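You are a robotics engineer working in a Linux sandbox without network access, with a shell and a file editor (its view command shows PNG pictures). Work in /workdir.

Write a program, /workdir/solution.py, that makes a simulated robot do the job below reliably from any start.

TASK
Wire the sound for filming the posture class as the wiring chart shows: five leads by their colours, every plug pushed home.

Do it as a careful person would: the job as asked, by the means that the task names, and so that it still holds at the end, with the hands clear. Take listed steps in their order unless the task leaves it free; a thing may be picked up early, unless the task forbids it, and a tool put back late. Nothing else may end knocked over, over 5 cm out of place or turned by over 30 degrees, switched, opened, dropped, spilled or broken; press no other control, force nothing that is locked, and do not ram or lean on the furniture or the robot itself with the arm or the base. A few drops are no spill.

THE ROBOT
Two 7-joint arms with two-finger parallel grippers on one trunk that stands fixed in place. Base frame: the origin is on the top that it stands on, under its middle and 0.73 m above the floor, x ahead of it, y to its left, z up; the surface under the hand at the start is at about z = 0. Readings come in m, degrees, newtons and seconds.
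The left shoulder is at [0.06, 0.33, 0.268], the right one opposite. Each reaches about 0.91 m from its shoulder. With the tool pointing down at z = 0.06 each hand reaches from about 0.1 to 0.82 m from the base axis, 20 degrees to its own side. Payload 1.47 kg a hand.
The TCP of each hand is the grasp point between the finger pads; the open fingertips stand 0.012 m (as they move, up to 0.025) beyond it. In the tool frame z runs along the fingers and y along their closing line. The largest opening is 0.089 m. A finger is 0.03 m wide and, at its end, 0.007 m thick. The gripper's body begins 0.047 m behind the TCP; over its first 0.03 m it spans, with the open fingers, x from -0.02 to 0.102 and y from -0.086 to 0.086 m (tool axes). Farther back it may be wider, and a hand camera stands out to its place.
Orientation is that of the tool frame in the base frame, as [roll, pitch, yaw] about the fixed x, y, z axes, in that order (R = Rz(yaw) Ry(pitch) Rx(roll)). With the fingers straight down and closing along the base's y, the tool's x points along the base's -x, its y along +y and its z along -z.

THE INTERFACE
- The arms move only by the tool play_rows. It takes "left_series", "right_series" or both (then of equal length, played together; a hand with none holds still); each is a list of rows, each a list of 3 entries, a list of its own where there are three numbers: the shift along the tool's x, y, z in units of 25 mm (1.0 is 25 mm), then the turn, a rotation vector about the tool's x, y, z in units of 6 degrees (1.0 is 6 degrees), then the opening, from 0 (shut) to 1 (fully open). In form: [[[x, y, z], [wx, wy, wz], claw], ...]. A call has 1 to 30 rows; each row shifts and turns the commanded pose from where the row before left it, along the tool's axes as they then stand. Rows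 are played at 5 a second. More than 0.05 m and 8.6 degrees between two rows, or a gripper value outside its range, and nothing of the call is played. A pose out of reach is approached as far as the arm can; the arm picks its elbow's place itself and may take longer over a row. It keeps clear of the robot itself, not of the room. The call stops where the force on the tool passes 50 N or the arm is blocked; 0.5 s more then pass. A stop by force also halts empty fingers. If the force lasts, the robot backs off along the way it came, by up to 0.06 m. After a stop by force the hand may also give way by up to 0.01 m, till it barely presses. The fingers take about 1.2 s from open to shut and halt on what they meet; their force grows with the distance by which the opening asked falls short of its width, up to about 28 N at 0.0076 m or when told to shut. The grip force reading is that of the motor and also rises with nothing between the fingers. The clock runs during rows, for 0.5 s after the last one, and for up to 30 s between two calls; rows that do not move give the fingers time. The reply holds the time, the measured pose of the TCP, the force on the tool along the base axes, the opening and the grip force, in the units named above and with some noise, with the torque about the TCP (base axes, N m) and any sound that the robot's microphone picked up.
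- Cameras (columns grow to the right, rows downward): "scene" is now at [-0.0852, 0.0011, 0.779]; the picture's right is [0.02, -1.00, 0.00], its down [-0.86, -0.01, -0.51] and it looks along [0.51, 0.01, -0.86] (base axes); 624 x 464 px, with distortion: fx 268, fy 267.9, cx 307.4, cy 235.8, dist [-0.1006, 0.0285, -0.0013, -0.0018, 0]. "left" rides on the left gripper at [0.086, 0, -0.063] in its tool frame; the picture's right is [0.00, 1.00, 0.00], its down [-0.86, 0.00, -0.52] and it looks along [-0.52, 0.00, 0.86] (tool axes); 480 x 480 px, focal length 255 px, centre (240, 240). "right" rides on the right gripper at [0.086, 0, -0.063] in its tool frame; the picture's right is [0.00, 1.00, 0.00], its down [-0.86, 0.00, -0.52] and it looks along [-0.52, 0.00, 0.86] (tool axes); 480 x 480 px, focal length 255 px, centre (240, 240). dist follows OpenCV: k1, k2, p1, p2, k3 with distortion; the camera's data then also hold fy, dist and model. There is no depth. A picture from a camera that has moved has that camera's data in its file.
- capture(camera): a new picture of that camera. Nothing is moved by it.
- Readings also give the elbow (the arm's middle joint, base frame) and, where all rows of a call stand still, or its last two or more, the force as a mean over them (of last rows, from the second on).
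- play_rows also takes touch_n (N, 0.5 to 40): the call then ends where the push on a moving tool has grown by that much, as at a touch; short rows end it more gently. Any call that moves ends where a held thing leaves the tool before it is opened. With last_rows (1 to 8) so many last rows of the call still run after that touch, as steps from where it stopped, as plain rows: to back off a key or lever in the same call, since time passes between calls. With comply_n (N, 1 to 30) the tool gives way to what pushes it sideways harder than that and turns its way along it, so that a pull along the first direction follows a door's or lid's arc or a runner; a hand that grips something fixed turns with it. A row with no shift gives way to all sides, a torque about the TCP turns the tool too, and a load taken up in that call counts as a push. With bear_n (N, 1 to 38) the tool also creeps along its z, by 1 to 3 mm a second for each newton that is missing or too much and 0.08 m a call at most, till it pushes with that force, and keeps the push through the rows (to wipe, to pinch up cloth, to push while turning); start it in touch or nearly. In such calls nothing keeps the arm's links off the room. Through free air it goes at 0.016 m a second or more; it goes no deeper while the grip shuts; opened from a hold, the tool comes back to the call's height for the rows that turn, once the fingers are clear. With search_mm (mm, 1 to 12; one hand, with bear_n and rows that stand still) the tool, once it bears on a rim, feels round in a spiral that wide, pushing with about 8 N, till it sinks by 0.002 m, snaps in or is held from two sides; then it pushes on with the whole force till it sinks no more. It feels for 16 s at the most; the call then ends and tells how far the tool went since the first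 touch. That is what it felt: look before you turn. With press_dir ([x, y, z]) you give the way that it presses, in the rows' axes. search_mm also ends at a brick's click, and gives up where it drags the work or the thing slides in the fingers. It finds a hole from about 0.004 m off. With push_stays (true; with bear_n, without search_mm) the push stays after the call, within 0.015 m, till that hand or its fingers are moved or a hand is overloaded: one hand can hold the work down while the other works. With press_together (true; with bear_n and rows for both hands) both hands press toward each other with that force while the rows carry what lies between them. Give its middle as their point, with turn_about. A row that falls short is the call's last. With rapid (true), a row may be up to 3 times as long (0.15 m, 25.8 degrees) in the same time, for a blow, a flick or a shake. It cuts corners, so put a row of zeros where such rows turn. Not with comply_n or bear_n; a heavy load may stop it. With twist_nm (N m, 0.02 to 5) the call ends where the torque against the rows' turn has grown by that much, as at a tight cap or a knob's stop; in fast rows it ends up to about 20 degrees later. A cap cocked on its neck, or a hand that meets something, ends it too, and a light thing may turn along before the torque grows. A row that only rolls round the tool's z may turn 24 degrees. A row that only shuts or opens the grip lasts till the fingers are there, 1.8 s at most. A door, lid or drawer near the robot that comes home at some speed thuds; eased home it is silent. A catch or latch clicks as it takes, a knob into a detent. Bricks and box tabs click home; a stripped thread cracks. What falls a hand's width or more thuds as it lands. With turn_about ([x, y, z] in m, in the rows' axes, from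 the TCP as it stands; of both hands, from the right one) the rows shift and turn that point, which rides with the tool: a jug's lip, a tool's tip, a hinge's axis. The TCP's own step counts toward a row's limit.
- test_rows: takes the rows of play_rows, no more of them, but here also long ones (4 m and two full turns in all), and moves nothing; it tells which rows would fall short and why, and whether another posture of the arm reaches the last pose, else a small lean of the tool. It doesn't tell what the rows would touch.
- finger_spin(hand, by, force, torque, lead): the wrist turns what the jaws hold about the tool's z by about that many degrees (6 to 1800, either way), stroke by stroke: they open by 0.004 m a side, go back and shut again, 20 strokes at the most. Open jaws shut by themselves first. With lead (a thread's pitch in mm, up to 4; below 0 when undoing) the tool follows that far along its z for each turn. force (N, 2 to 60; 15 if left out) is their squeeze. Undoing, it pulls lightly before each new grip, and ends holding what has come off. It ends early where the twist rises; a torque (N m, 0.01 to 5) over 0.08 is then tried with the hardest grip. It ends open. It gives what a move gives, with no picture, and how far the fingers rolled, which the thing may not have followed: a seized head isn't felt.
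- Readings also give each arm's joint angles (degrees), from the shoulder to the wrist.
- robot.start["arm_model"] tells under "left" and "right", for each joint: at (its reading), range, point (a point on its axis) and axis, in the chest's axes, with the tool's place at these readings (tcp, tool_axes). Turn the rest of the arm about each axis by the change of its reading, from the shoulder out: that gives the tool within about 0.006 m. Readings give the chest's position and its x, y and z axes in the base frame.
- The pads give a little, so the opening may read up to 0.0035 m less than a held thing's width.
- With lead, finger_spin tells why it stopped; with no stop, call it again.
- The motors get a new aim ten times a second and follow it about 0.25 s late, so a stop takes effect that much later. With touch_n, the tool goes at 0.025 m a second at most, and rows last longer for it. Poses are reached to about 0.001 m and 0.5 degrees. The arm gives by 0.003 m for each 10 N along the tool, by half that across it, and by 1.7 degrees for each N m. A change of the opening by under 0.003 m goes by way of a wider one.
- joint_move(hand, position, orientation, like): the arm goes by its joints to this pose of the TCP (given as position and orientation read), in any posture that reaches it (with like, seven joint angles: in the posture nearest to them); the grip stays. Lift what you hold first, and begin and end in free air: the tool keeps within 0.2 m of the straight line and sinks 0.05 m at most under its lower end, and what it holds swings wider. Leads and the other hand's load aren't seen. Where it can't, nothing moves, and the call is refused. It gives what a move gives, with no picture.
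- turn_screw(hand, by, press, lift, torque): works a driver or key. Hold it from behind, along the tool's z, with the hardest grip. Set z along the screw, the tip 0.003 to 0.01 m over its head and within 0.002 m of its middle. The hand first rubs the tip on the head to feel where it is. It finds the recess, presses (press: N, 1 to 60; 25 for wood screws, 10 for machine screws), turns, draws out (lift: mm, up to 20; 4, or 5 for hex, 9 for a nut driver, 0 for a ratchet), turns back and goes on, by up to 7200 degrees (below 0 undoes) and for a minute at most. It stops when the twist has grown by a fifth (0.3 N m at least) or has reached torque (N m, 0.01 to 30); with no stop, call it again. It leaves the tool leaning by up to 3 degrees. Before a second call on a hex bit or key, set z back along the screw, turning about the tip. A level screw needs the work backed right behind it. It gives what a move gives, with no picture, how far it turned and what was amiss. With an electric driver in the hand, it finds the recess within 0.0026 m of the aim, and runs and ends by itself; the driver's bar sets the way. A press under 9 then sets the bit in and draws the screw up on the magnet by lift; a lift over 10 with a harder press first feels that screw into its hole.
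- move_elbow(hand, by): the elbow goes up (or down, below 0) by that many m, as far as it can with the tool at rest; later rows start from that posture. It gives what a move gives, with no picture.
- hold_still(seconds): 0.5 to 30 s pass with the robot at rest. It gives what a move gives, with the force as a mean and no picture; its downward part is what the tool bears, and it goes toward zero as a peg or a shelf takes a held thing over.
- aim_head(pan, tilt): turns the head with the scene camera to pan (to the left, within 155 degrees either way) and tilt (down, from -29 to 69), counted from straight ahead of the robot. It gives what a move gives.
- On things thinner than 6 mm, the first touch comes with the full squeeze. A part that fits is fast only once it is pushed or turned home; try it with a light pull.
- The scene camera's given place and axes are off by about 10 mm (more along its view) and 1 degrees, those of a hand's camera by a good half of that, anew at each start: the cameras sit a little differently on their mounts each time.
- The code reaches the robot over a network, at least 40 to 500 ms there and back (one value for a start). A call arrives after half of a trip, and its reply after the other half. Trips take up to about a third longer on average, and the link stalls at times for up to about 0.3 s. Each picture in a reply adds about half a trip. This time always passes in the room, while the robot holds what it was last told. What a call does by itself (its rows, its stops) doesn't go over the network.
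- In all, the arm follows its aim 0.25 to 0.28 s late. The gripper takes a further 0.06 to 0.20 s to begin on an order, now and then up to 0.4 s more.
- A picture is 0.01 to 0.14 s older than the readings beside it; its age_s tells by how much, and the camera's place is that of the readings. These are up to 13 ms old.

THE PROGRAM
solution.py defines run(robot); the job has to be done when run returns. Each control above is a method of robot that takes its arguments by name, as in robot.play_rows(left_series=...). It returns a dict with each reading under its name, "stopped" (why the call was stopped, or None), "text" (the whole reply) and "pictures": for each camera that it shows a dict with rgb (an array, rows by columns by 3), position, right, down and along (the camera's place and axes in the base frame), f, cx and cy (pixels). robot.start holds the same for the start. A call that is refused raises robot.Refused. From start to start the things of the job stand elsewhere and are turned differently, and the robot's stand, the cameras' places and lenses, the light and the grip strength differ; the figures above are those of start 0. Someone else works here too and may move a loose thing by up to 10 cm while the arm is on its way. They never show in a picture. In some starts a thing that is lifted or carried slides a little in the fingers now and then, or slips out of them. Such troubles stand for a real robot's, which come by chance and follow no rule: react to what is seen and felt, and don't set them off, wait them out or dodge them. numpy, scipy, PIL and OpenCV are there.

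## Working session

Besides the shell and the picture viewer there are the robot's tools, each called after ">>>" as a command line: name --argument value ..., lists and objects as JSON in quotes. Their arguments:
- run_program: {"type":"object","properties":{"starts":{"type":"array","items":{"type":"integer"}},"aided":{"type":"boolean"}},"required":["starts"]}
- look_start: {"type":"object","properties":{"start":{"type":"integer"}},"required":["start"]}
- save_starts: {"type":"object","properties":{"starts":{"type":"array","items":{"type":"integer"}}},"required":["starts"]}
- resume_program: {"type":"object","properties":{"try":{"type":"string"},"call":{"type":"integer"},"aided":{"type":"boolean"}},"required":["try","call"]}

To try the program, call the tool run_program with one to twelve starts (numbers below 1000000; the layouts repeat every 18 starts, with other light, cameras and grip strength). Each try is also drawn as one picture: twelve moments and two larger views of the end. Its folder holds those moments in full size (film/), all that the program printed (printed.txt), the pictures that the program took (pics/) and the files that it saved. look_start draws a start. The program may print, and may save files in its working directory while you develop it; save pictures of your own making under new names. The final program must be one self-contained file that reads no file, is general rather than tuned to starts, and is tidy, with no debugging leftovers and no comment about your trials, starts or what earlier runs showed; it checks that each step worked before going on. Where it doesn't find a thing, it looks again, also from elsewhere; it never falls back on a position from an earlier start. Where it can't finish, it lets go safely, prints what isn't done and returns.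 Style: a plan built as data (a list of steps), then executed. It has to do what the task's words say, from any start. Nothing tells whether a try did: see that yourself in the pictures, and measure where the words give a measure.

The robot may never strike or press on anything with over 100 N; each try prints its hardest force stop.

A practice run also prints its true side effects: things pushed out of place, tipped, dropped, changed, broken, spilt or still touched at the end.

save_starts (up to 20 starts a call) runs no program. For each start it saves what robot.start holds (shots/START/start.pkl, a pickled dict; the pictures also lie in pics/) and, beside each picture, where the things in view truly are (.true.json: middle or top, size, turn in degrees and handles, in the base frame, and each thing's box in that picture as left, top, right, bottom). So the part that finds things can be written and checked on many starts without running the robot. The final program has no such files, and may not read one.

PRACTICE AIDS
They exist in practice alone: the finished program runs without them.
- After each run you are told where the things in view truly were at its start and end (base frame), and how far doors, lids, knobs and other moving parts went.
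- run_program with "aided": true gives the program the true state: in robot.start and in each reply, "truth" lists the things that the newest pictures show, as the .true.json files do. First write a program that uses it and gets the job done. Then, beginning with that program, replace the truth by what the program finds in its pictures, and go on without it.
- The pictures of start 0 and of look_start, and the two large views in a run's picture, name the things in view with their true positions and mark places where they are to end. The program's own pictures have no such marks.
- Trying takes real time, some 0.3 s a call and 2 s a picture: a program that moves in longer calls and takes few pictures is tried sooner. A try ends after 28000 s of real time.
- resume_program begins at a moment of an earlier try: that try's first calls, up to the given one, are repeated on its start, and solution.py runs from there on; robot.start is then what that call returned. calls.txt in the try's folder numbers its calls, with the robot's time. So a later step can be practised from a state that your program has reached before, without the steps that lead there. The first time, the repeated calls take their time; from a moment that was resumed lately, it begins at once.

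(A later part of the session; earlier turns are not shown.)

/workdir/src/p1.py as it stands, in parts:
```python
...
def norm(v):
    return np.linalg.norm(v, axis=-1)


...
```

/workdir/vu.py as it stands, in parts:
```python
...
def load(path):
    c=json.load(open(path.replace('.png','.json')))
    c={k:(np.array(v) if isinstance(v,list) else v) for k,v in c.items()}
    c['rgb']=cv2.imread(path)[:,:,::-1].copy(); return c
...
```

View /workdir/v/a.png

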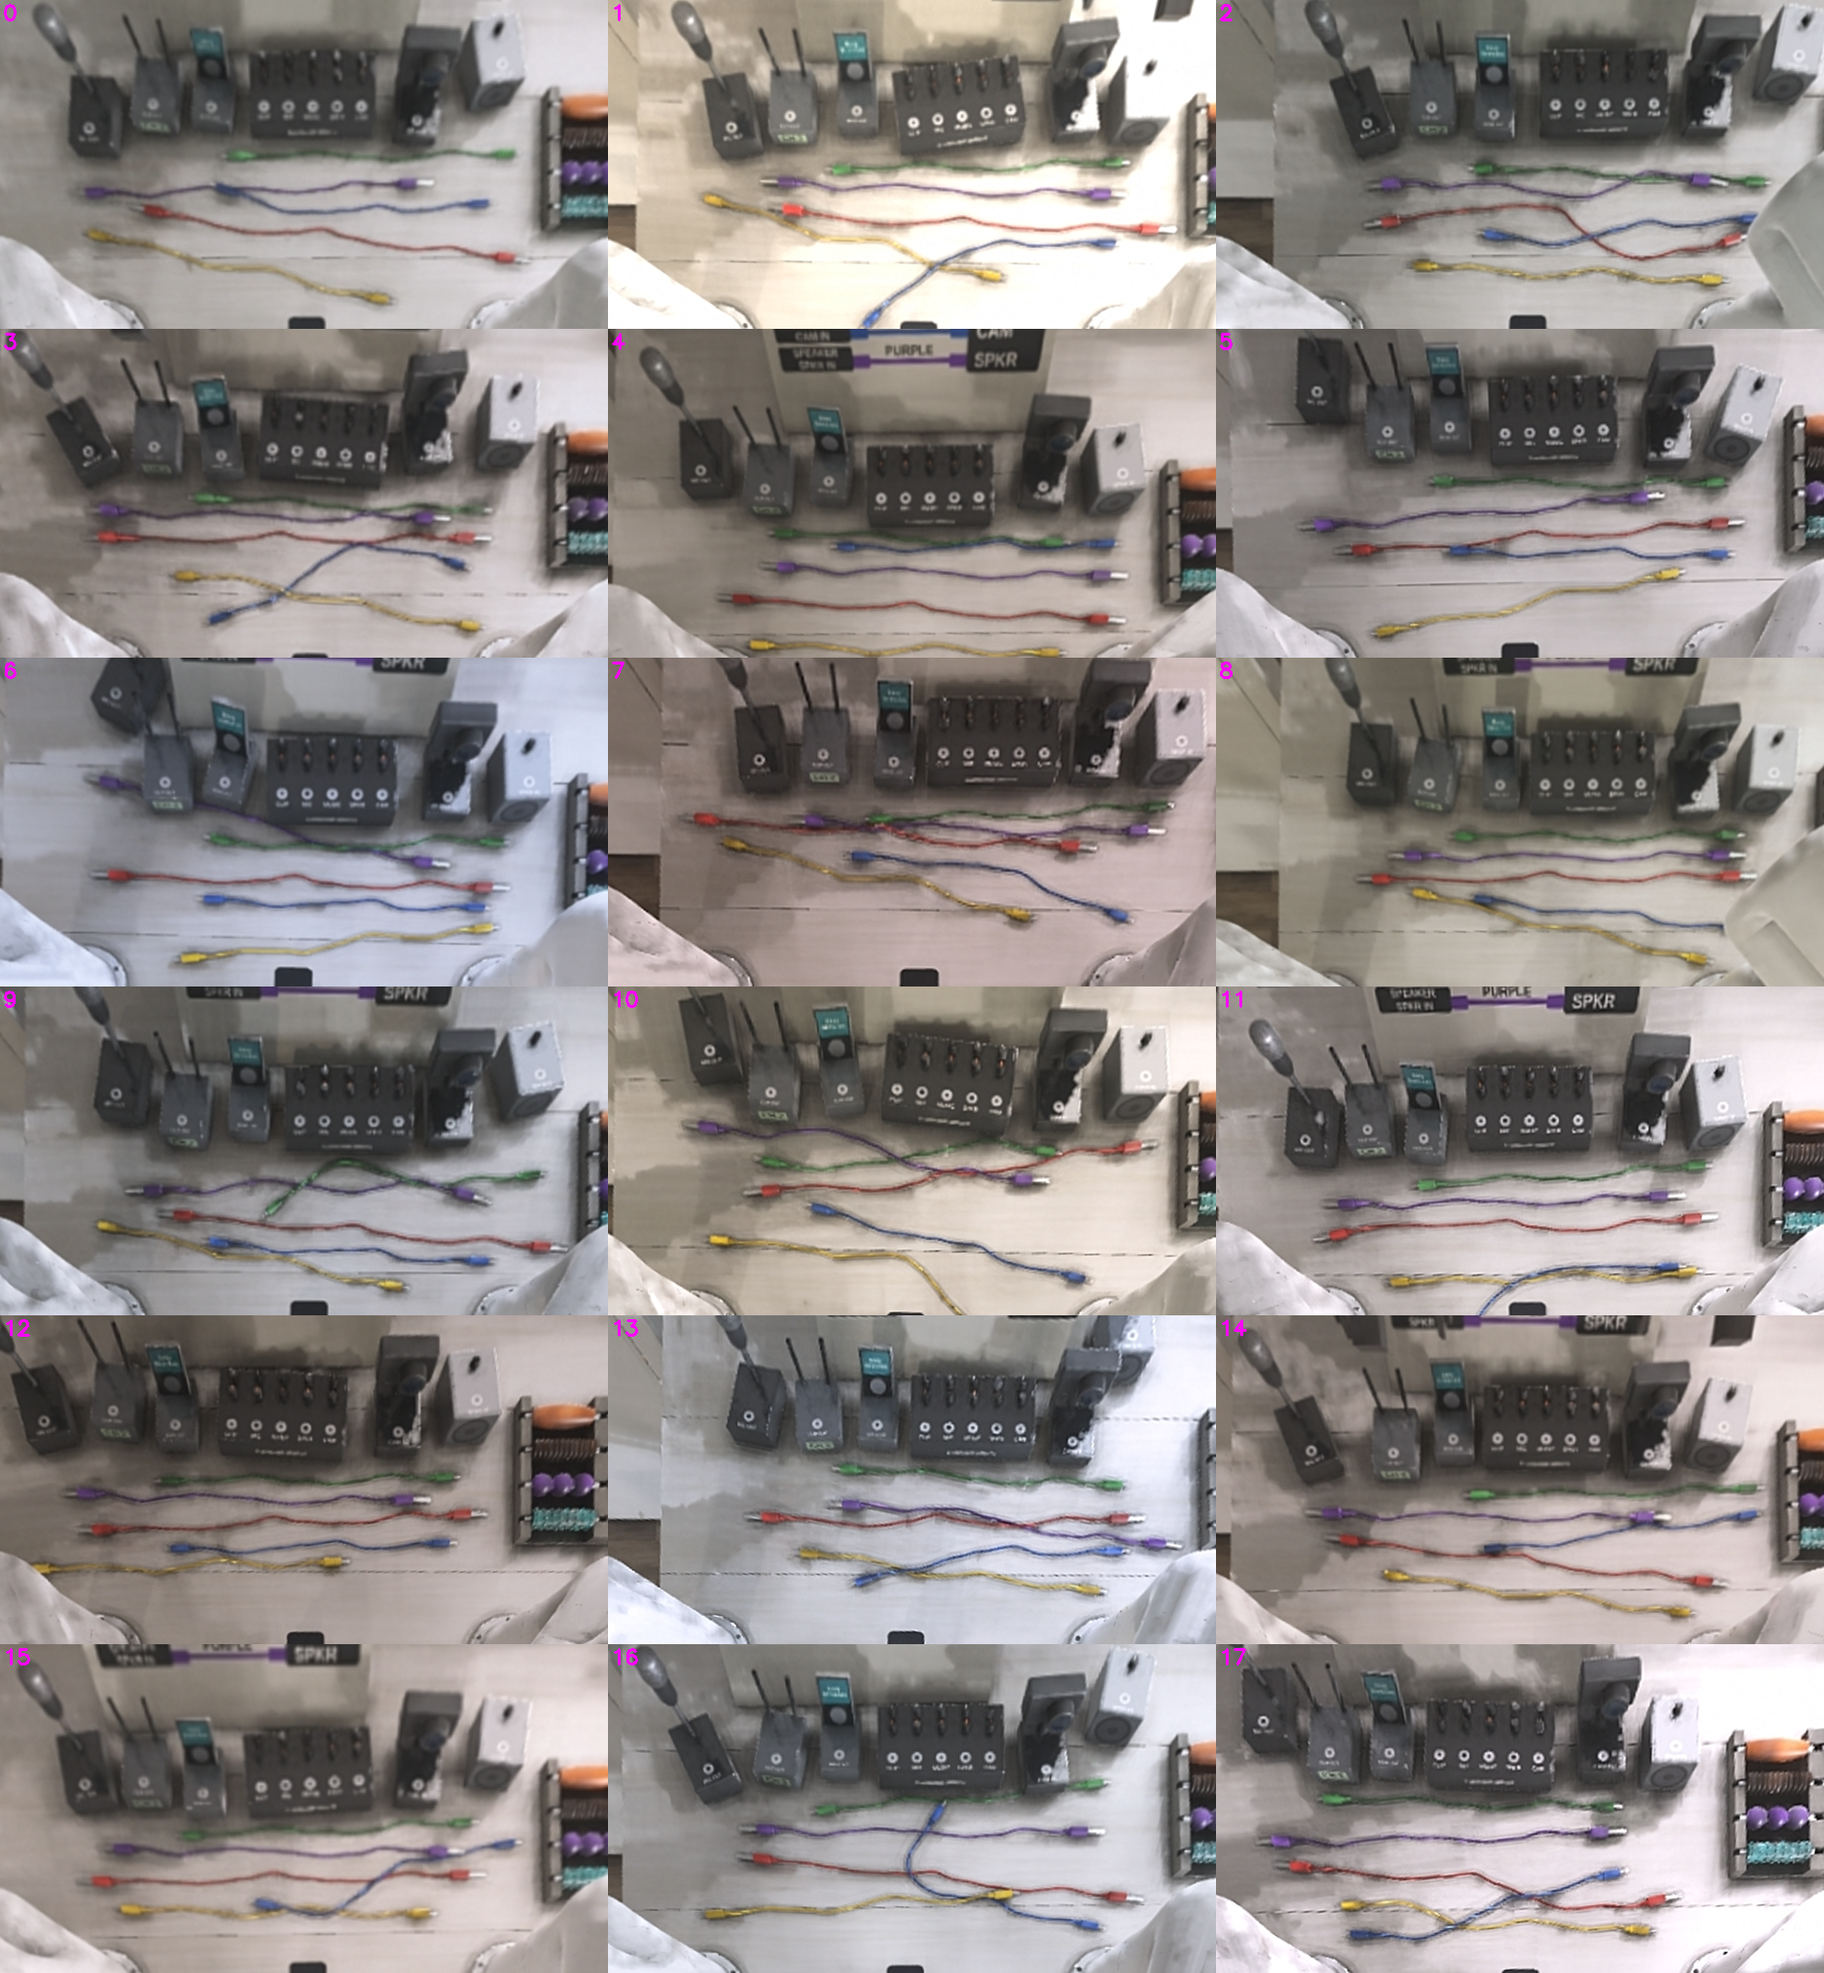

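```bash
cd /workdir
cat > solution.py <<'E'
import numpy as np,re
from scipy.spatial.transform import Rotation as Ro
def run(robot):
    r=robot.start
    h='left' if r['left_finger_gap']<0.03 else 'right'
    st={'r':r}
    def pose(): return np.array(st['r'][h+'_position']),Ro.from_euler('xyz',st['r'][h+'_orientation'],degrees=True).as_matrix()
    def go(p,R,step,**k):
        p0,R0=pose(); n=int(max(1,np.ceil(np.linalg.norm(p-p0)/step))); w=Ro.from_matrix(R0.T@R).as_rotvec(degrees=True)/n
        st['r']=robot.play_rows(**{h+'_series':[[(R0.T@(p-p0)/n/.025).tolist(),(w/6).tolist(),0]]*n},**k)
    p0,R0=pose(); a=np.r_[R0[:2,2],0]; a/=np.linalg.norm(a); s=R0[:,1]; U=np.array([0,0,1.])
    for da,ds in [(0,0),(1.2,0),(2.4,0),(3.6,0),(4.8,0),(-1.2,0),(-2.4,0),(-3.6,0),(-4.8,0),(0,1.2),(0,2.4),(0,3.6),(0,-1.2),(0,-2.4),(0,-3.6),(0,0)]:
        q=p0+(a*da+s*ds)/1000
        go(q-U*.008,R0,.01); t=st['r']['time']
        go(q-U*.018,R0,.002,touch_n=2.5)
        d=(pose()[0]-p0)*1000
        print(da,ds,'->',round(d@a,1),round(d@s,1),round(d[2]+12,1),st['r'][h+'_force'],(st['r']['stopped'] or '')[30:60],round(st['r']['time']-t,1))
        go(np.r_[pose()[0][:2],p0[2]-.008],R0,.005)
    robot.capture(camera=h)
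E
grep -n "capture" runs/011_start0/calls.txt | awk -F'[: ]' 'p+1==$2{print p,$3} {p=$2}' | tr '\n' ';'; ls runs/011_start0/pics/*.png | xargs -n1 basename | sort -n | grep -v "^000" | grep -n "^717"; grep capture runs/011_start0/calls.txt | sed -n '110,116p'
```

```text
97 158.3;141 243.7;187 332.8;484 866.4;520 938.1;658 1231.6;776 1422.1;928 1668.8;967 1737.5;1004 1802.0;1045 1870.8;123:717_right.png
547 995.5 s capture
562 1026.5 s capture
565 1031.1 s capture
571 1050.1 s capture
586 1080.4 s capture
589 1085.0 s capture
595 1103.1 s capture
```

>>> resume_program --try "011_start0" --call 96

```text
start 0: the program ran to its end; ended at 212 s after 49 calls; force stops 0; side effects: sd green lead b is still touched; picture: runs/012_start0/film.png
truly, at the start (base frame, m): red lead middle [0.231, -0.038, 0.003]; red plug middle [0.273, 0.26, 0.007], turned -11.0 degrees; red plug middle [0.193, -0.337, 0.007], turned 171.0 degrees; yellow lead middle [0.179, 0.111, 0.003]; yellow plug middle [0.231, 0.344, 0.006], turned 3.0 degrees; yellow plug middle [0.127, -0.122, 0.006], turned -5.0 degrees; green lead middle [0.365, -0.107, 0.003]; green plug middle [0.362, 0.118, 0.006], turned 4.0 degrees; green plug middle [0.366, -0.33, 0.006], turned 176.0 degrees; blue lead middle [0.278, -0.074, 0.003]; blue plug middle [0.307, 0.136, 0.009], turned 4.0 degrees; blue plug middle [0.284, -0.287, 0.006], turned -179.0 degrees; purple lead middle [0.309, 0.09, 0.003]; purple plug middle [0.301, 0.357, 0.008], turned 179.0 degrees; purple plug middle [0.317, -0.177, 0.008], turned 166.0 degrees; video camera middle [0.436, -0.179, 0.058], turned -93.0 degrees
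truly, at the end (base frame, m): red lead middle [0.231, -0.038, 0.003]; red plug middle [0.273, 0.26, 0.007], turned -11.0 degrees; red plug middle [0.193, -0.337, 0.007], turned 171.0 degrees; yellow lead middle [0.179, 0.111, 0.003]; yellow plug middle [0.231, 0.344, 0.006], turned 3.0 degrees; yellow plug middle [0.127, -0.122, 0.006], turned -5.0 degrees; green lead middle [0.408, -0.05, 0.081]; green plug middle [0.385, 0.088, 0.006], turned -7.0 degrees; green plug middle [0.413, -0.011, 0.08], turned 173.0 degrees; blue lead middle [0.277, -0.071, 0.003]; blue plug middle [0.302, 0.139, 0.006], turned -13.0 degrees; blue plug middle [0.281, -0.284, 0.006], turned 145.0 degrees; purple lead middle [0.309, 0.09, 0.003]; purple plug middle [0.301, 0.357, 0.008], turned 179.0 degrees; purple plug middle [0.317, -0.177, 0.008], turned 166.0 degrees; sound mixer middle [0.446, -0.01, 0.03], turned -90.0 degrees
0 0 -> 1.1 0.5 -1.8 [0.1, 0.1, 0.8] the force on the tool changed  1.8
1.2 0 -> 1.2 0.4 -1.8 [-1.0, 1.0, 1.9] the force on the tool changed  1.8
2.4 0 -> 2.4 -0.3 -1.2 [-0.2, -0.1, 0.9] the force on the tool changed  1.7
3.6 0 -> 3.9 -0.3 -1.2 [-0.8, 0.1, 0.3] the force on the tool changed  1.7
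4.8 0 -> 4.5 -0.3 -1.1 [0.6, 0.1, 0.1] the force on the tool changed  1.5
-1.2 0 -> -1.1 -0.1 -1.1 [0.5, -0.2, 0.9] the force on the tool changed  1.5
-2.4 0 -> -3.2 0.3 -1.1 [-0.3, -0.8, 0.3] the force on the tool changed  1.4
-3.6 0 -> -3.3 0.6 -0.9 [-0.6, 0.2, 0.9] the force on the tool changed  1.5
-4.8 0 -> -5.1 -0.8 -1.0 [0.1, -0.3, 0.4] the force on the tool changed  1.5
0 1.2 -> 0.1 0.7 -1.1 [-0.1, 0.3, 0.7] the force on the tool changed  1.4
0 2.4 -> 0.2 1.6 -1.3 [-0.4, 0.5, 0.7] the force on the tool changed  1.5
0 3.6 -> -0.2 3.0 -1.1 [0.4, -0.9, 0.6] the force on the tool changed  1.8
0 -1.2 -> 0.3 -1.2 -1.4 [-0.6, 0.3, -0.1] the force on the tool changed  1.7
0 -2.4 -> 0.2 -2.1 -1.2 [0.7, -0.5, 0.2] the force on the tool changed  1.6
0 -3.6 -> 0.9 -3.8 -1.2 [0.1, -0.7, 0.2] the force on the tool changed  1.6
0 0 -> -0.2 -0.0 -1.3 [0.8, 0.6, 0.4] the force on the tool changed  1.6
```

```bash
cd /workdir && cat > solution.py <<'E'
import numpy as np,re
from scipy.spatial.transform import Rotation as Ro
def run(robot):
    r=robot.start
    h='left' if r['left_finger_gap']<0.03 else 'right'
    st={'r':r}
    def pose(): return np.array(st['r'][h+'_position']),Ro.from_euler('xyz',st['r'][h+'_orientation'],degrees=True).as_matrix()
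    def rel(d,n=1,w=np.zeros(3),**k):
        st['r']=robot.play_rows(**{h+'_series':[[(pose()[1].T@d/n/.025).tolist(),(w/n/6).tolist(),0]]*n},**k)
    def go(p,R,step,**k):
        p0,R0=pose(); n=int(max(1,np.ceil(np.linalg.norm(p-p0)/step))); rel(p-p0,n,Ro.from_matrix(R0.T@R).as_rotvec(degrees=True),**k)
    p0,R0=pose(); a=np.r_[R0[:2,2],0]; a/=np.linalg.norm(a); s=R0[:,1]; U=np.array([0,0,1.])
    def show(tag):
        p,R=pose(); tip=p+R@np.array([.0112,0,.0495])-p0-R0@np.array([.0112,0,.0495]); d=tip*1000
        print(tag,'->',round(d@a,1),round(d@s,1),round(d[2]+13.1,1),Ro.from_matrix(R0.T@R).as_rotvec(degrees=True).round(1),st['r'][h+'_force'],(st['r']['stopped'] or '')[30:45],re.findall(r'heard: [a-z, ]+',st['r']['text']),round(st['r']['time']))
    for i in range(3): rel(0*U); show('still')
    for i in range(4): rel(-U*.002); show('down2')
    for i in range(2): rel(a*.001); show('fwd1')
    for i in range(2): rel(-a*.001); show('back1')
    for i in range(2): rel(s*.001); show('side1')
    for i in range(2): rel(-s*.001); show('-side1')
    for da,ds in [(0,0),(.8,0),(1.6,0),(-.8,0),(-1.6,0),(0,.8),(0,-.8),(0,1.6)]:
        q=p0+(a*(da+1.2)+s*(ds-.3))/1000
        go(q-U*.010,R0,.01); go(q-U*.010,R0,.01); show(f'over {da} {ds}')
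        rel(-U*.009,5,touch_n=7); show('   push7')
        rel(U*(p0[2]-.008-pose()[0][2]),3)
    for da,ds in [(3,0),(-3,0),(0,2.5)]:
        q=p0+(a*(da+1.2)+s*(ds-.3))/1000
        go(q-U*.010,R0,.01); go(q-U*.010,R0,.01); rel(-U*.009,5,touch_n=2); show(f'touch {da} {ds}')
        rel(0*U,3,bear_n=5,search_mm=5,press_dir=(-pose()[1][2]).tolist()); show('   search'); print('     ',st['r']['text'].split('\n')[0][:250])
        rel(U*(p0[2]-.008-pose()[0][2]),3)
    print(st['r']['text'][:100])
E
```

```text
(no output)
```

>>> resume_program --try "011_start0" --call 96

```text
start 0: the program ran to its end; ended at 264 s after 62 calls; force stops 0; side effects: sd green lead b is still touched; picture: runs/013_start0/film.png
truly, at the start (base frame, m): red lead middle [0.231, -0.038, 0.003]; red plug middle [0.273, 0.26, 0.007], turned -11.0 degrees; red plug middle [0.193, -0.337, 0.007], turned 171.0 degrees; yellow lead middle [0.179, 0.111, 0.003]; yellow plug middle [0.231, 0.344, 0.006], turned 3.0 degrees; yellow plug middle [0.127, -0.122, 0.006], turned -5.0 degrees; green lead middle [0.365, -0.107, 0.003]; green plug middle [0.362, 0.118, 0.006], turned 4.0 degrees; green plug middle [0.366, -0.33, 0.006], turned 176.0 degrees; blue lead middle [0.278, -0.074, 0.003]; blue plug middle [0.307, 0.136, 0.009], turned 4.0 degrees; blue plug middle [0.284, -0.287, 0.006], turned -179.0 degrees; purple lead middle [0.309, 0.09, 0.003]; purple plug middle [0.301, 0.357, 0.008], turned 179.0 degrees; purple plug middle [0.317, -0.177, 0.008], turned 166.0 degrees; video camera middle [0.436, -0.179, 0.058], turned -93.0 degrees
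truly, at the end (base frame, m): red lead middle [0.231, -0.038, 0.003]; red plug middle [0.273, 0.26, 0.007], turned -11.0 degrees; red plug middle [0.193, -0.337, 0.007], turned 171.0 degrees; yellow lead middle [0.179, 0.111, 0.003]; yellow plug middle [0.231, 0.344, 0.006], turned 3.0 degrees; yellow plug middle [0.127, -0.122, 0.006], turned -5.0 degrees; green lead middle [0.419, -0.044, 0.068]; green plug middle [0.381, 0.086, 0.006], turned -12.0 degrees; green plug middle [0.392, -0.006, 0.082], turned 172.0 degrees; blue lead middle [0.277, -0.071, 0.003]; blue plug middle [0.302, 0.139, 0.006], turned -13.0 degrees; blue plug middle [0.281, -0.284, 0.006], turned 145.0 degrees; purple lead middle [0.309, 0.09, 0.003]; purple plug middle [0.301, 0.357, 0.008], turned 179.0 degrees; purple plug middle [0.317, -0.177, 0.008], turned 166.0 degrees; sound mixer middle [0.446, -0.01, 0.03], turned -90.0 degrees
wn2 -> -0.0 -0.1 11.1 [0. 0. 0.] [-1.1, 0.2, -0.9]  [] 161
down2 -> 0.7 -0.0 9.4 [0. 0. 0.] [-0.6, 0.6, 1.2]  [] 162
down2 -> 0.5 -0.2 6.9 [0. 0. 0.] [0.1, 0.8, -0.3]  [] 163
down2 -> 0.5 -0.1 4.8 [0. 0. 0.] [-0.2, 0.5, 0.1]  [] 164
fwd1 -> 1.5 -0.0 5.0 [0. 0. 0.] [0.0, -0.2, 0.4]  [] 164
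fwd1 -> 2.5 -0.3 5.0 [0. 0. 0.] [-0.6, -0.4, -0.5]  [] 165
back1 -> 1.4 1.0 4.9 [0. 0. 0.] [-0.7, 0.3, -0.6]  [] 166
back1 -> 0.3 0.8 4.7 [0. 0. 0.] [-1.2, -0.1, -0.4]  [] 167
side1 -> 0.3 0.8 5.8 [0. 0. 0.] [0.5, 0.1, 0.3]  [] 168
side1 -> 0.2 1.9 5.6 [0. 0. 0.] [1.1, -0.1, -0.7]  [] 168
-side1 -> 0.2 1.8 5.6 [0. 0. 0.] [0.2, -0.7, 0.1]  [] 169
-side1 -> 0.3 0.4 5.7 [0. 0. 0.] [-0.7, 0.5, -0.6]  [] 170
over 0 0 -> -0.1 -0.7 2.9 [0. 0. 0.] [-1.3, -0.1, 0.0]  [] 172
   push7 -> 0.8 -0.9 0.3 [0. 0. 0.] [-0.4, 0.4, 0.6] the force on th [] 173
over 0.8 0 -> 2.0 -0.5 2.8 [0. 0. 0.] [-0.3, -0.4, -0.8]  [] 176
   push7 -> 2.4 0.1 -1.0 [-0.1 -0.1 -0. ] [1.8, 1.6, 1.6] the force on th [] 178
over 1.6 0 -> 2.6 -0.2 3.6 [0. 0. 0.] [0.4, 0.0, 0.3]  [] 180
   push7 -> 3.3 0.4 -1.7 [-0.  -0.   0.1] [-0.3, 1.1, 0.1] the force on th [] 182
over -0.8 0 -> -0.2 -0.2 2.6 [0. 0. 0.] [-0.3, -0.3, 0.8]  [] 185
   push7 -> -0.0 -1.0 -0.2 [0. 0. 0.] [-1.7, 0.1, 0.5] the force on th [] 186
over -1.6 0 -> -1.4 -0.9 2.9 [0. 0. 0.] [-0.2, -0.3, -0.1]  [] 189
   push7 -> 0.2 -0.9 -0.2 [-0.  -0.2 -0.2] [-0.7, 0.3, -0.2] the force on th [] 190
over 0 0.8 -> 1.5 -0.3 3.3 [-0.1 -0.2 -0.1] [0.3, -0.5, -0.8]  [] 193
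   push7 -> 0.9 -0.0 -0.8 [-0.  -0.1 -0.2] [-0.3, -0.4, -0.3] the force on th [] 195
over 0 -0.8 -> 1.2 -1.6 3.0 [-0.  -0.1 -0.2] [-0.9, 0.8, -0.4]  [] 198
   push7 -> 1.0 -1.9 -1.1 [-0.  -0.1 -0.2] [0.3, -0.1, 0.6] the force on th [] 199
over 0 1.6 -> 0.8 1.9 3.4 [ 0.4 -0.1  0.3] [0.0, 0.0, 0.6]  [] 202
   push7 -> 1.2 1.3 -1.7 [ 0.3 -0.1  0.2] [-0.4, -0.7, 0.7] the force on th [] 204
touch 3 0 -> 4.3 0.2 -1.6 [-0.  -0.1 -0.2] [-1.1, 0.6, 0.2] the force on th [] 208
   search -> 9.9 -0.6 -9.8 [-0.5 -0.   0.2] [1.0, 1.8, 3.5]  [] 225
      time: 225.2
touch -3 0 -> -2.0 -0.1 -5.7 [ 0.  -0.  -0.2] [-0.4, 0.0, -0.5]  [] 230
   search -> -16.0 3.1 -19.6 [-0.5  0.2 -0.2] [-0.7, 0.0, 0.4] it sank and bea [] 243
      time: 242.9
touch 0 2.5 -> 1.2 1.4 -5.9 [-0.2  0.2  0.2] [-0.5, 0.1, 0.3]  [] 247
   search -> -15.8 6.0 -19.6 [-1.   0.5 -0.2] [-0.9, 0.7, 0.3] it sank and bea [] 263
      time: 262.7
time: 264.0
left_position: [0.3753, -0.0063, 0.0983]
left_orientation: [179.1, 39.4, -179.8]
left_fo
```

```bash
cd /workdir
python3 -c "
import json,glob
for f in glob.glob('shots/0/pics/*scene.true.json'):
    T=json.load(open(f)); T=T if isinstance(T,list) else list(T.values())[0]
    for t in T:
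        if t['name'] in('sound mixer','green plug') : print(t)
"; grep -h "down\|touch\|search\|snap" runs/009_*/log.txt | cut -c1-150 | head -40; sed -n 45,86p src/t_job.py
```

```text
    arm.slide(shifted(pose,UP*0.012))
    if arm.slide(pose,step=0.004,touch_n=4): print('   touch',brief(arm))
    arm.set_gap(0)
    print('    shut',arm.gap,((arm.pose[0]-pose[0])*1000).round(1))
    if abs(arm.gap-2*plug.lead.radius)>0.003: 
        arm.look(); arm.set_gap(0.03); arm.rise(0.2); raise Setback('bad gap')
    flat=Plug(plug.lead,plug.at(-GRIP_BACK)+heading(azimuth_of(plug.direction)+skew)*GRIP_BACK,heading(azimuth_of(plug.direction)+skew))
    held=in_tool(flat,(arm.pose[0],pose[1]))
    arm.rise(CARRY_HEIGHT)
    chain,cost=arm.route(carry_stops(arm.pose,held,socket,approach,0),first=arm.joints)
    if chain is None: raise Setback('no carry')
    for q in chain[:-1]: arm.swing(q)
    arm.slide(upright_pose(held,socket.place+UP*(held.lead.pin+0.012),approach))
    v=arm.look(); log(cell,'hover',in_room(held,arm.pose))
    rings=find_rings(v,socket.place,0.01,0.01)
    if rings: print('    ring',((v.at_height(rings[0],socket.place[2])-socket.place)*1000).round(1))
    home=upright_pose(held,socket.place,approach)
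    arm.slide(shifted(home,-UP*0.003),step=0.004,touch_n=8)
    print('    down',((arm.pose[0]-home[0])*1000).round(1),brief(arm))
    if 'snap' not in cell.reading['text']:
        arm.play([(np.zeros(3),np.zeros(3))]*3,bear_n=15,search_mm=5,press_dir=(arm.pose[1].T@-UP).tolist())
        print('    search',((arm.pose[0]-home[0])*1000).round(1),brief(arm))
    arm.look(); log(cell,'home',Plug(plug.lead,socket.place,-UP))
    arm.set_gap(2*plug.lead.radius+0.01)
    p,R=arm.pose
    arm.slide((p-heading(approach)*0.04+UP*0.02,R))
    arm.slide((p-heading(approach)*0.1+UP*0.09,R))
    arm.look()
    socket.lead=plug.lead
    arm.set_gap(FULL_GAP)
def run(robot):
    import pickle
    cell=Cell(robot); cell.survey()
    print(len(cell.sockets),[(a.mount*[1e3,1e3,1e3,57,57,57]).round(1) for a in cell.arms.values()])
    for lead,label,side in [(BLUE,'CAM',1),(BLUE,'CAM IN',-1),(PURPLE,'SPKR',1),(PURPLE,'SPKR IN',-1),(GREEN,'MUSIC',-1),(GREEN,'MUSIC OUT',1),(RED,'MIC',-1),(YELLOW,'CLIP',-1),(YELLOW,'CLIP OUT',1),(RED,'MIC OUT',1)]:
        try:
            views=cell.looks([((0.25,0.21,0.38),0,12)])
            C=[(s,p) for v in views for s,p in lying_plugs(v,lead) if s>0.75 and all(norm((p.shoulder-k.place)[:2])>0.035 for k in cell.sockets.values())]
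            if not C: raise Setback('not found')
            connect(cell,max(C,key=lambda c:side*c[1].shoulder[1])[1],cell.sockets[label])
        except Setback as e: print('SETBACK',lead.colour,label,e)
    cell.looks([((0.33,0.21,0.38),0,12)])Traceback (most recent call last):
  File "<string>", line 5, in <module>
    for t in T:
             ^
TypeError: 'float' object is not iterable
grep: runs/009_*/log.txt: No such file or directory
```

```bash
cd /workdir && python3 -c "
import json,glob
for f in glob.glob('shots/0/pics/*scene.true.json'):
    T=json.load(open(f)); T=[v for v in T.values() if isinstance(v,list)][0]
    for t in T:
        if t['name'] in('sound mixer','green plug') : print(t)
"; grep -h -A0 "hover\|ring\|down\|search" runs/009_*/printed.txt | cut -c1-125 | head -64
```

```text
{'name': 'green plug', 'centre': [0.362, 0.118, 0.006], 'size': [0.012, 0.012, 0.052], 'yaw': 4.0, 'tilt': 90, 'foot_top_z': [0.0, 0.012], 'box': [268, 236, 283, 239]}
{'name': 'green plug', 'centre': [0.366, -0.33, 0.006], 'size': [0.012, 0.012, 0.052], 'yaw': 176.0, 'tilt': 90, 'foot_top_z': [0.0, 0.012], 'box': [400, 237, 414, 240]}
    hover true-est [-1.4  1.9 -0.8] tilt 3 est 0.1
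    down [-0.4  0.8 14.7] p=[0.3976, -0.0706, 0.0937] o=[-180.0, 40.0, 140.3] F=[-0.5, -0.1, 1.3] gap=0.012 right joints allo
    search [ 2.2 -0.3 -2.4] p=[0.4002, -0.0717, 0.0766] o=[-179.5, 43.8, 138.1] F=[0.1, 0.5, 1.9] gap=0.012 right joints allo
--
    hover true-est [-0.3  0.1 -1.7] tilt 1 est 0.0
    down [0.4 0.4 5.7] p=[0.3875, -0.1626, 0.0679] o=[179.3, 39.9, 139.0] F=[-0.1, 1.0, -2.8] gap=0.0117 right joints allow a
    search [ 0.   1.3 -2.2] p=[0.3871, -0.1617, 0.06] o=[-179.5, 45.7, 138.7] F=[-1.1, -0.9, 1.5] gap=0.0117 right joints all
--
    hover true-est [0.1 0.  0.2] tilt 1 est 0.1
    down [ 0.1  0.2 10.7] p=[0.3994, -0.0342, 0.0908] o=[179.8, 40.0, 139.6] F=[-0.5, 0.7, -2.7] gap=0.0146 right joints allo
    search [-4.3 -0.7  5. ] p=[0.395, -0.0351, 0.0851] o=[179.8, 40.3, 140.2] F=[0.9, -3.9, 8.9] gap=0.0146 right joints allo
--
    hover true-est [-1.7  3.  -3.7] tilt 9 est 0.1
    ring [-0.2 -0.   0. ]
    down [ 0.7  0.1 30.8] p=[0.4465, -0.3126, 0.1345] o=[-179.9, 40.3, -140.2] F=[-1.1, 0.1, 0.7] gap=0.0148 right joints all
    search [-0.3  4.1 25. ] p=[0.4455, -0.3086, 0.1287] o=[-179.7, 39.9, -140.0] F=[0.4, -0.3, -0.4] gap=0.0 right joints all
--
    hover true-est [-0.4 -0.8  1.4] tilt 1 est 0.2
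    ring [-2.2 -1.9  0. ]
    down [-0.9 -0.9  5.1] p=[0.3935, -0.0193, 0.0841] o=[179.7, 39.8, -160.2] F=[-0.1, -0.1, -1.8] gap=0.0119 left joints all
    search [-1.6  2.1  0.2] p=[0.3928, -0.0163, 0.0792] o=[-178.8, 40.0, -160.3] F=[-1.2, -7.7, 8.8] gap=0.0119 left joints a
--
    hover true-est [-0.1 -0.8 -3.3] tilt 4 est 0.3
    ring [ 0.3 -1.8  0. ]
    down [-0.8 -0.3  8. ] p=[0.3928, 0.0729, 0.0874] o=[-179.8, 39.7, 160.1] F=[-1.5, -1.8, -2.2] gap=0.012 right joints allo
    search [-1.5 -1.2 -2.8] p=[0.3921, 0.072, 0.0766] o=[178.6, 47.3, 158.3] F=[-0.5, -0.5, -1.3] gap=0.0117 right joints all
--
    hover true-est [-1.2 -1.2 -1.5] tilt 5 est 0.1
    ring [1.2 2.7 0. ]
    down [ 0.1  0.6 30.1] p=[0.3657, 0.3257, 0.1034] o=[179.9, 40.2, -139.8] F=[-0.7, -1.0, 1.9] gap=0.0147 right joints allo
    search [ 3.1 -2.4 25.6] p=[0.3687, 0.3227, 0.0989] o=[178.8, 40.9, -143.9] F=[-0.9, 4.6, 7.6] gap=0.0152 right joints all
--
    hover true-est [-6.8  0.  -2.3] tilt 5 est 0.1
    ring [-1.4  0.   0. ]
    down [-0.5 -0.6 14.6] p=[0.3907, -0.1346, 0.0946] o=[-179.8, 40.3, -179.6] F=[0.4, -0.1, 0.7] gap=0.0119 left joints allo
    search [-6.8 -7.6 -0.9] p=[0.3844, -0.1416, 0.0791] o=[179.7, 40.3, -180.0] F=[-0.1, 0.3, 1.7] gap=0.0119 left joints all
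--
    hover true-est [-0.5 -0.2 -1.3] tilt 2 est 0.3
    ring [-2.4  1.4  0. ]
    down [0.4 0.4 4.7] p=[0.3827, -0.2333, 0.0688] o=[-179.4, 40.4, 160.6] F=[0.3, -0.6, -1.5] gap=0.0118 left joints allow a
    search [-0.5  0.8 -2.8] p=[0.3818, -0.2329, 0.0613] o=[-179.2, 41.3, 162.3] F=[0.7, -0.5, -1.7] gap=0.0118 left joints al
--
    hover true-est [ 0.6  0.7 -0.8] tilt 1 est 0.5
    ring [-0.5  1.1  0. ]
    down [-1.2 -0.9 10.5] p=[0.3933, -0.0896, 0.0915] o=[179.5, 39.9, 159.8] F=[-1.0, 1.7, -2.0] gap=0.015 right joints allow
    search [-0.9  1.5 -1.8] p=[0.3936, -0.0872, 0.0792] o=[-179.1, 45.1, 156.4] F=[-0.2, 0.6, 0.6] gap=0.015 right joints all
--
    hover true-est [-0.7  0.2  1.6] tilt 1 est 0.1
    ring [-1.3  0.5  0. ]
    down [-0.7 -0.1  9.7] p=[0.3952, -0.3602, 0.1113] o=[-179.8, 40.4, -139.8] F=[2.0, 0.8, -2.5] gap=0.0148 right joints all
    search [-0.5 -0.1 -3.1] p=[0.3954, -0.3602, 0.0985] o=[179.7, 43.2, -136.3] F=[0.3, 1.4, 1.3] gap=0.0148 right joints all
--
    hover true-est [ 0.9 -1.2  0.9] tilt 1 est 0.1
    ring [-0.9 -0.7  0. ]
    down [ 0.8 -1.2 27.2] p=[0.3967, -0.0368, 0.1072] o=[179.9, 40.0, -139.7] F=[0.5, 0.8, 1.0] gap=0.0147 left joints allow 
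    search [-1.6 -0.4 -3.7] p=[0.3943, -0.036, 0.0763] o=[180.0, 45.1, -137.7] F=[0.0, 1.0, 1.6] gap=0.0147 left joints allow
```

```bash
cd /workdir && cat > solution.py <<'E'
import numpy as np,re
from scipy.spatial.transform import Rotation as Ro
def run(robot):
    r=robot.start
    h='left' if r['left_finger_gap']<0.03 else 'right'
    st={'r':r}
    def pose(): return np.array(st['r'][h+'_position']),Ro.from_euler('xyz',st['r'][h+'_orientation'],degrees=True).as_matrix()
    def rel(d,n=1,w=np.zeros(3),**k):
        st['r']=robot.play_rows(**{h+'_series':[[(pose()[1].T@d/n/.025).tolist(),(w/n/6).tolist(),0]]*n},**k)
    def go(p,R,step,**k):
        p0,R0=pose(); n=int(max(1,np.ceil(np.linalg.norm(p-p0)/step))); rel(p-p0,n,Ro.from_matrix(R0.T@R).as_rotvec(degrees=True),**k)
    p0,R0=pose(); a=np.r_[R0[:2,2],0]; a/=np.linalg.norm(a); s=R0[:,1]; U=np.array([0,0,1.])
    def show(tag):
        p,R=pose(); tip=p+R@np.array([.0112,0,.0495])-p0-R0@np.array([.0112,0,.0495]); d=tip*1000
        print(tag,'->',round(d@a,1),round(d@s,1),round(d[2]+13.1,1),st['r'][h+'_force'],(st['r']['stopped'] or '')[30:45],re.findall(r'heard: [a-z, ]+',st['r']['text']))
    def tr():
        T=robot.capture(camera=h)['truth']
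        print('   ',[(t['centre'],t['tilt'],t.get('foot_top_z')) for t in T if t['name']=='green plug' and t['centre'][2]>.03])
        return T
    print(p0, [t for t in tr() if 'mixer' in t['name']])
    for da,ds in [(0,0),(2,0),(4,0),(6,0),(8,0),(-2,0),(-4,0)]:
        q=p0+(a*da+s*ds)/1000
        go(q-U*.008,R0,.01)
        rel(-U*.012,3,touch_n=8); show(f'{da} push8'); tr(); robot.capture(camera='right')
        rel(U*(p0[2]-.008-pose()[0][2]),3)
E
```

```text
(no output)
```

>>> resume_program --try "011_start0" --call 96 --aided true

```text
start 0: the program ran to its end; ended at 184 s after 36 calls; force stops 0; side effects: sd green lead b is still touched; picture: runs/014_start0/film.png
truly, at the start (base frame, m): red lead middle [0.231, -0.038, 0.003]; red plug middle [0.273, 0.26, 0.007], turned -11.0 degrees; red plug middle [0.193, -0.337, 0.007], turned 171.0 degrees; yellow lead middle [0.179, 0.111, 0.003]; yellow plug middle [0.231, 0.344, 0.006], turned 3.0 degrees; yellow plug middle [0.127, -0.122, 0.006], turned -5.0 degrees; green lead middle [0.365, -0.107, 0.003]; green plug middle [0.362, 0.118, 0.006], turned 4.0 degrees; green plug middle [0.366, -0.33, 0.006], turned 176.0 degrees; blue lead middle [0.278, -0.074, 0.003]; blue plug middle [0.307, 0.136, 0.009], turned 4.0 degrees; blue plug middle [0.284, -0.287, 0.006], turned -179.0 degrees; purple lead middle [0.309, 0.09, 0.003]; purple plug middle [0.301, 0.357, 0.008], turned 179.0 degrees; purple plug middle [0.317, -0.177, 0.008], turned 166.0 degrees; video camera middle [0.436, -0.179, 0.058], turned -93.0 degrees
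truly, at the end (base frame, m): red lead middle [0.231, -0.038, 0.003]; red plug middle [0.273, 0.26, 0.007], turned -11.0 degrees; red plug middle [0.193, -0.337, 0.007], turned 171.0 degrees; yellow lead middle [0.179, 0.111, 0.003]; yellow plug middle [0.231, 0.344, 0.006], turned 3.0 degrees; yellow plug middle [0.127, -0.122, 0.006], turned -5.0 degrees; green lead middle [0.411, -0.051, 0.076]; green plug middle [0.385, 0.088, 0.006], turned -9.0 degrees; green plug middle [0.407, -0.012, 0.081], turned 169.0 degrees; blue lead middle [0.277, -0.071, 0.003]; blue plug middle [0.302, 0.139, 0.006], turned -13.0 degrees; blue plug middle [0.281, -0.284, 0.006], turned 145.0 degrees; purple lead middle [0.309, 0.09, 0.003]; purple plug middle [0.301, 0.357, 0.008], turned 179.0 degrees; purple plug middle [0.317, -0.177, 0.008], turned 166.0 degrees; sound mixer middle [0.446, -0.01, 0.03], turned -90.0 degrees
    [([0.414, -0.012, 0.087], 1, [0.061, 0.113])]
[ 0.3913 -0.0117  0.1064] [{'name': 'sound mixer', 'centre': [0.446, -0.01, 0.03], 'size': [0.2, 0.11, 0.06], 'yaw': -90.0, 'tilt': 0, 'foot_top_z': [0.0, 0.06]}]
0 push8 -> 0.8 0.5 -1.7 [0.1, 1.4, 0.1] the force on th []
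    [([0.415, -0.011, 0.072], 2, [0.046, 0.098])]
2 push8 -> 3.4 0.0 -0.9 [-0.5, 1.3, -0.4] the force on th []
    [([0.417, -0.011, 0.073], 3, [0.047, 0.099])]
4 push8 -> 3.6 -1.0 -0.7 [-0.3, 0.6, 0.9] the force on th []
    [([0.417, -0.012, 0.073], 6, [0.047, 0.1])]
6 push8 -> 7.0 0.6 -1.2 [1.1, -0.1, -0.7] the force on th []
    [([0.419, -0.011, 0.073], 10, [0.047, 0.1])]
8 push8 -> 8.1 0.5 -3.0 [0.9, 0.3, -0.7] the force on th []
    [([0.42, -0.011, 0.072], 13, [0.045, 0.099])]
-2 push8 -> -1.5 -1.9 -2.0 [-1.2, 0.1, 0.0] the force on th []
    [([0.41, -0.013, 0.073], 17, [0.046, 0.1])]
-4 push8 -> -2.4 -0.9 -2.9 [0.8, -1.2, 0.4] the force on th []
    [([0.408, -0.012, 0.073], 20, [0.046, 0.099])]
```

```bash
cd /workdir
cat > solution.py <<'E'
import numpy as np,re
from scipy.spatial.transform import Rotation as Ro
def run(robot):
    r=robot.start
    h='left' if r['left_finger_gap']<0.03 else 'right'
    st={'r':r}
    def pose(): return np.array(st['r'][h+'_position']),Ro.from_euler('xyz',st['r'][h+'_orientation'],degrees=True).as_matrix()
    def rel(d,n=1,w=np.zeros(3),**k):
        st['r']=robot.play_rows(**{h+'_series':[[(pose()[1].T@d/n/.025).tolist(),(w/n/6).tolist(),0]]*n},**k)
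    p0,R0=pose(); a=np.r_[R0[:2,2],0]; a/=np.linalg.norm(a); s=R0[:,1]; U=np.array([0,0,1.]); T=np.array([.0112,0,.0495])
    def tip(): p,R=pose(); return p+R@T-p0-R0@T+U*.0131
    def f(): d=tip()*1000; return f'({d@a:.1f},{d@s:.1f},{d[2]:.1f})'
    def tr():
        T=robot.capture(camera=h)['truth']
        return [(t['centre'],t['tilt']) for t in T if t['name']=='green plug' and t['centre'][2]>.03]
    for da,ds in [(1,-1),(1,0),(1,.6),(1,1.2),(1,1.8),(1,2.4),(1,3),(1,3.8),(0,1.5),(-1,1.5),(-2,1.5),(2,1.5),(3,1.5)]:
        q=(a*da+s*ds+U*1.8)/1000; out=''
        for i in range(4):
            e=q-tip()
            if i and np.linalg.norm(e[:2])<.0003: break
            rel(e,2)
        out=f'{i} '+f()
        rel(-U*.007,10,touch_n=1.5); out+=f()+(' stop' if st['r']['stopped'] else ' FREE')
        print(da,ds,out,st['r'][h+'_force'],tr())
        rel(U*(.002-tip()[2]),2)
E
```

```text
(no output)
```

>>> resume_program --try "011_start0" --call 96 --aided true

```text
start 0: the program ran to its end; ended at 237 s after 81 calls; force stops 0; side effects: sd green lead b is still touched; picture: runs/015_start0/film.png
truly, at the start (base frame, m): red lead middle [0.231, -0.038, 0.003]; red plug middle [0.273, 0.26, 0.007], turned -11.0 degrees; red plug middle [0.193, -0.337, 0.007], turned 171.0 degrees; yellow lead middle [0.179, 0.111, 0.003]; yellow plug middle [0.231, 0.344, 0.006], turned 3.0 degrees; yellow plug middle [0.127, -0.122, 0.006], turned -5.0 degrees; green lead middle [0.365, -0.107, 0.003]; green plug middle [0.362, 0.118, 0.006], turned 4.0 degrees; green plug middle [0.366, -0.33, 0.006], turned 176.0 degrees; blue lead middle [0.278, -0.074, 0.003]; blue plug middle [0.307, 0.136, 0.009], turned 4.0 degrees; blue plug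 middle [0.284, -0.287, 0.006], turned -179.0 degrees; purple lead middle [0.309, 0.09, 0.003]; purple plug middle [0.301, 0.357, 0.008], turned 179.0 degrees; purple plug middle [0.317, -0.177, 0.008], turned 166.0 degrees; video camera middle [0.436, -0.179, 0.058], turned -93.0 degrees
truly, at the end (base frame, m): red lead middle [0.231, -0.038, 0.003]; red plug middle [0.273, 0.26, 0.007], turned -11.0 degrees; red plug middle [0.193, -0.337, 0.007], turned 171.0 degrees; yellow lead middle [0.179, 0.111, 0.003]; yellow plug middle [0.231, 0.344, 0.006], turned 3.0 degrees; yellow plug middle [0.127, -0.122, 0.006], turned -5.0 degrees; green lead middle [0.398, -0.055, 0.063]; green plug middle [0.385, 0.088, 0.006], turned -6.0 degrees; green plug middle [0.417, -0.01, 0.076], turned 173.0 degrees; blue lead middle [0.277, -0.071, 0.003]; blue plug middle [0.302, 0.139, 0.006], turned -13.0 degrees; blue plug middle [0.281, -0.284, 0.006], turned 145.0 degrees; purple lead middle [0.309, 0.09, 0.003]; purple plug middle [0.301, 0.357, 0.008], turned 179.0 degrees; purple plug middle [0.317, -0.177, 0.008], turned 166.0 degrees; sound mixer middle [0.446, -0.01, 0.03], turned -90.0 degrees
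1 -1 3 (0.8,-0.7,1.4)(1.7,-0.9,0.2) stop [0.3, 0.1, 0.1] [([0.415, -0.013, 0.074], 1)]
1 0 3 (0.3,-0.7,2.2)(0.3,-0.7,0.1) stop [-0.5, 0.6, 1.1] [([0.414, -0.012, 0.074], 1)]
1 0.6 3 (1.4,0.8,1.0)(1.4,1.3,-1.5) stop [0.6, 0.4, 0.3] [([0.415, -0.01, 0.072], 1)]
1 1.2 3 (0.9,0.4,1.5)(1.5,1.5,-1.7) stop [0.4, 1.0, 0.1] [([0.415, -0.01, 0.072], 1)]
1 1.8 3 (0.9,1.1,2.0)(1.6,1.5,-1.9) stop [-0.1, 0.9, -1.0] [([0.415, -0.01, 0.072], 1)]
1 2.4 3 (0.8,2.5,1.6)(1.6,1.5,-2.6) stop [0.0, -0.7, -0.3] [([0.415, -0.01, 0.071], 1)]
1 3 3 (0.6,2.6,1.8)(1.0,2.7,-0.6) stop [0.1, -0.9, 0.7] [([0.414, -0.009, 0.073], 1)]
1 3.8 3 (1.7,4.3,1.4)(1.4,4.3,0.3) stop [0.3, -0.1, 0.9] [([0.415, -0.007, 0.074], 1)]
0 1.5 1 (0.1,1.3,1.9)(0.6,1.4,-0.9) stop [0.7, 0.2, -0.6] [([0.414, -0.01, 0.073], 1)]
-1 1.5 1 (-1.1,1.5,1.7)(-0.9,1.0,0.1) stop [0.0, 0.4, 0.5] [([0.413, -0.01, 0.074], 1)]
-2 1.5 3 (-1.0,1.2,2.7)(-1.3,0.8,0.1) stop [0.2, 0.3, 0.1] [([0.412, -0.011, 0.074], 1)]
2 1.5 1 (2.3,1.5,1.9)(2.0,1.5,-1.9) stop [-0.7, 0.2, 0.1] [([0.416, -0.01, 0.072], 1)]
3 1.5 3 (2.5,1.4,0.9)(3.0,1.1,-0.8) stop [-0.2, 0.0, 0.0] [([0.417, -0.01, 0.073], 1)]
```

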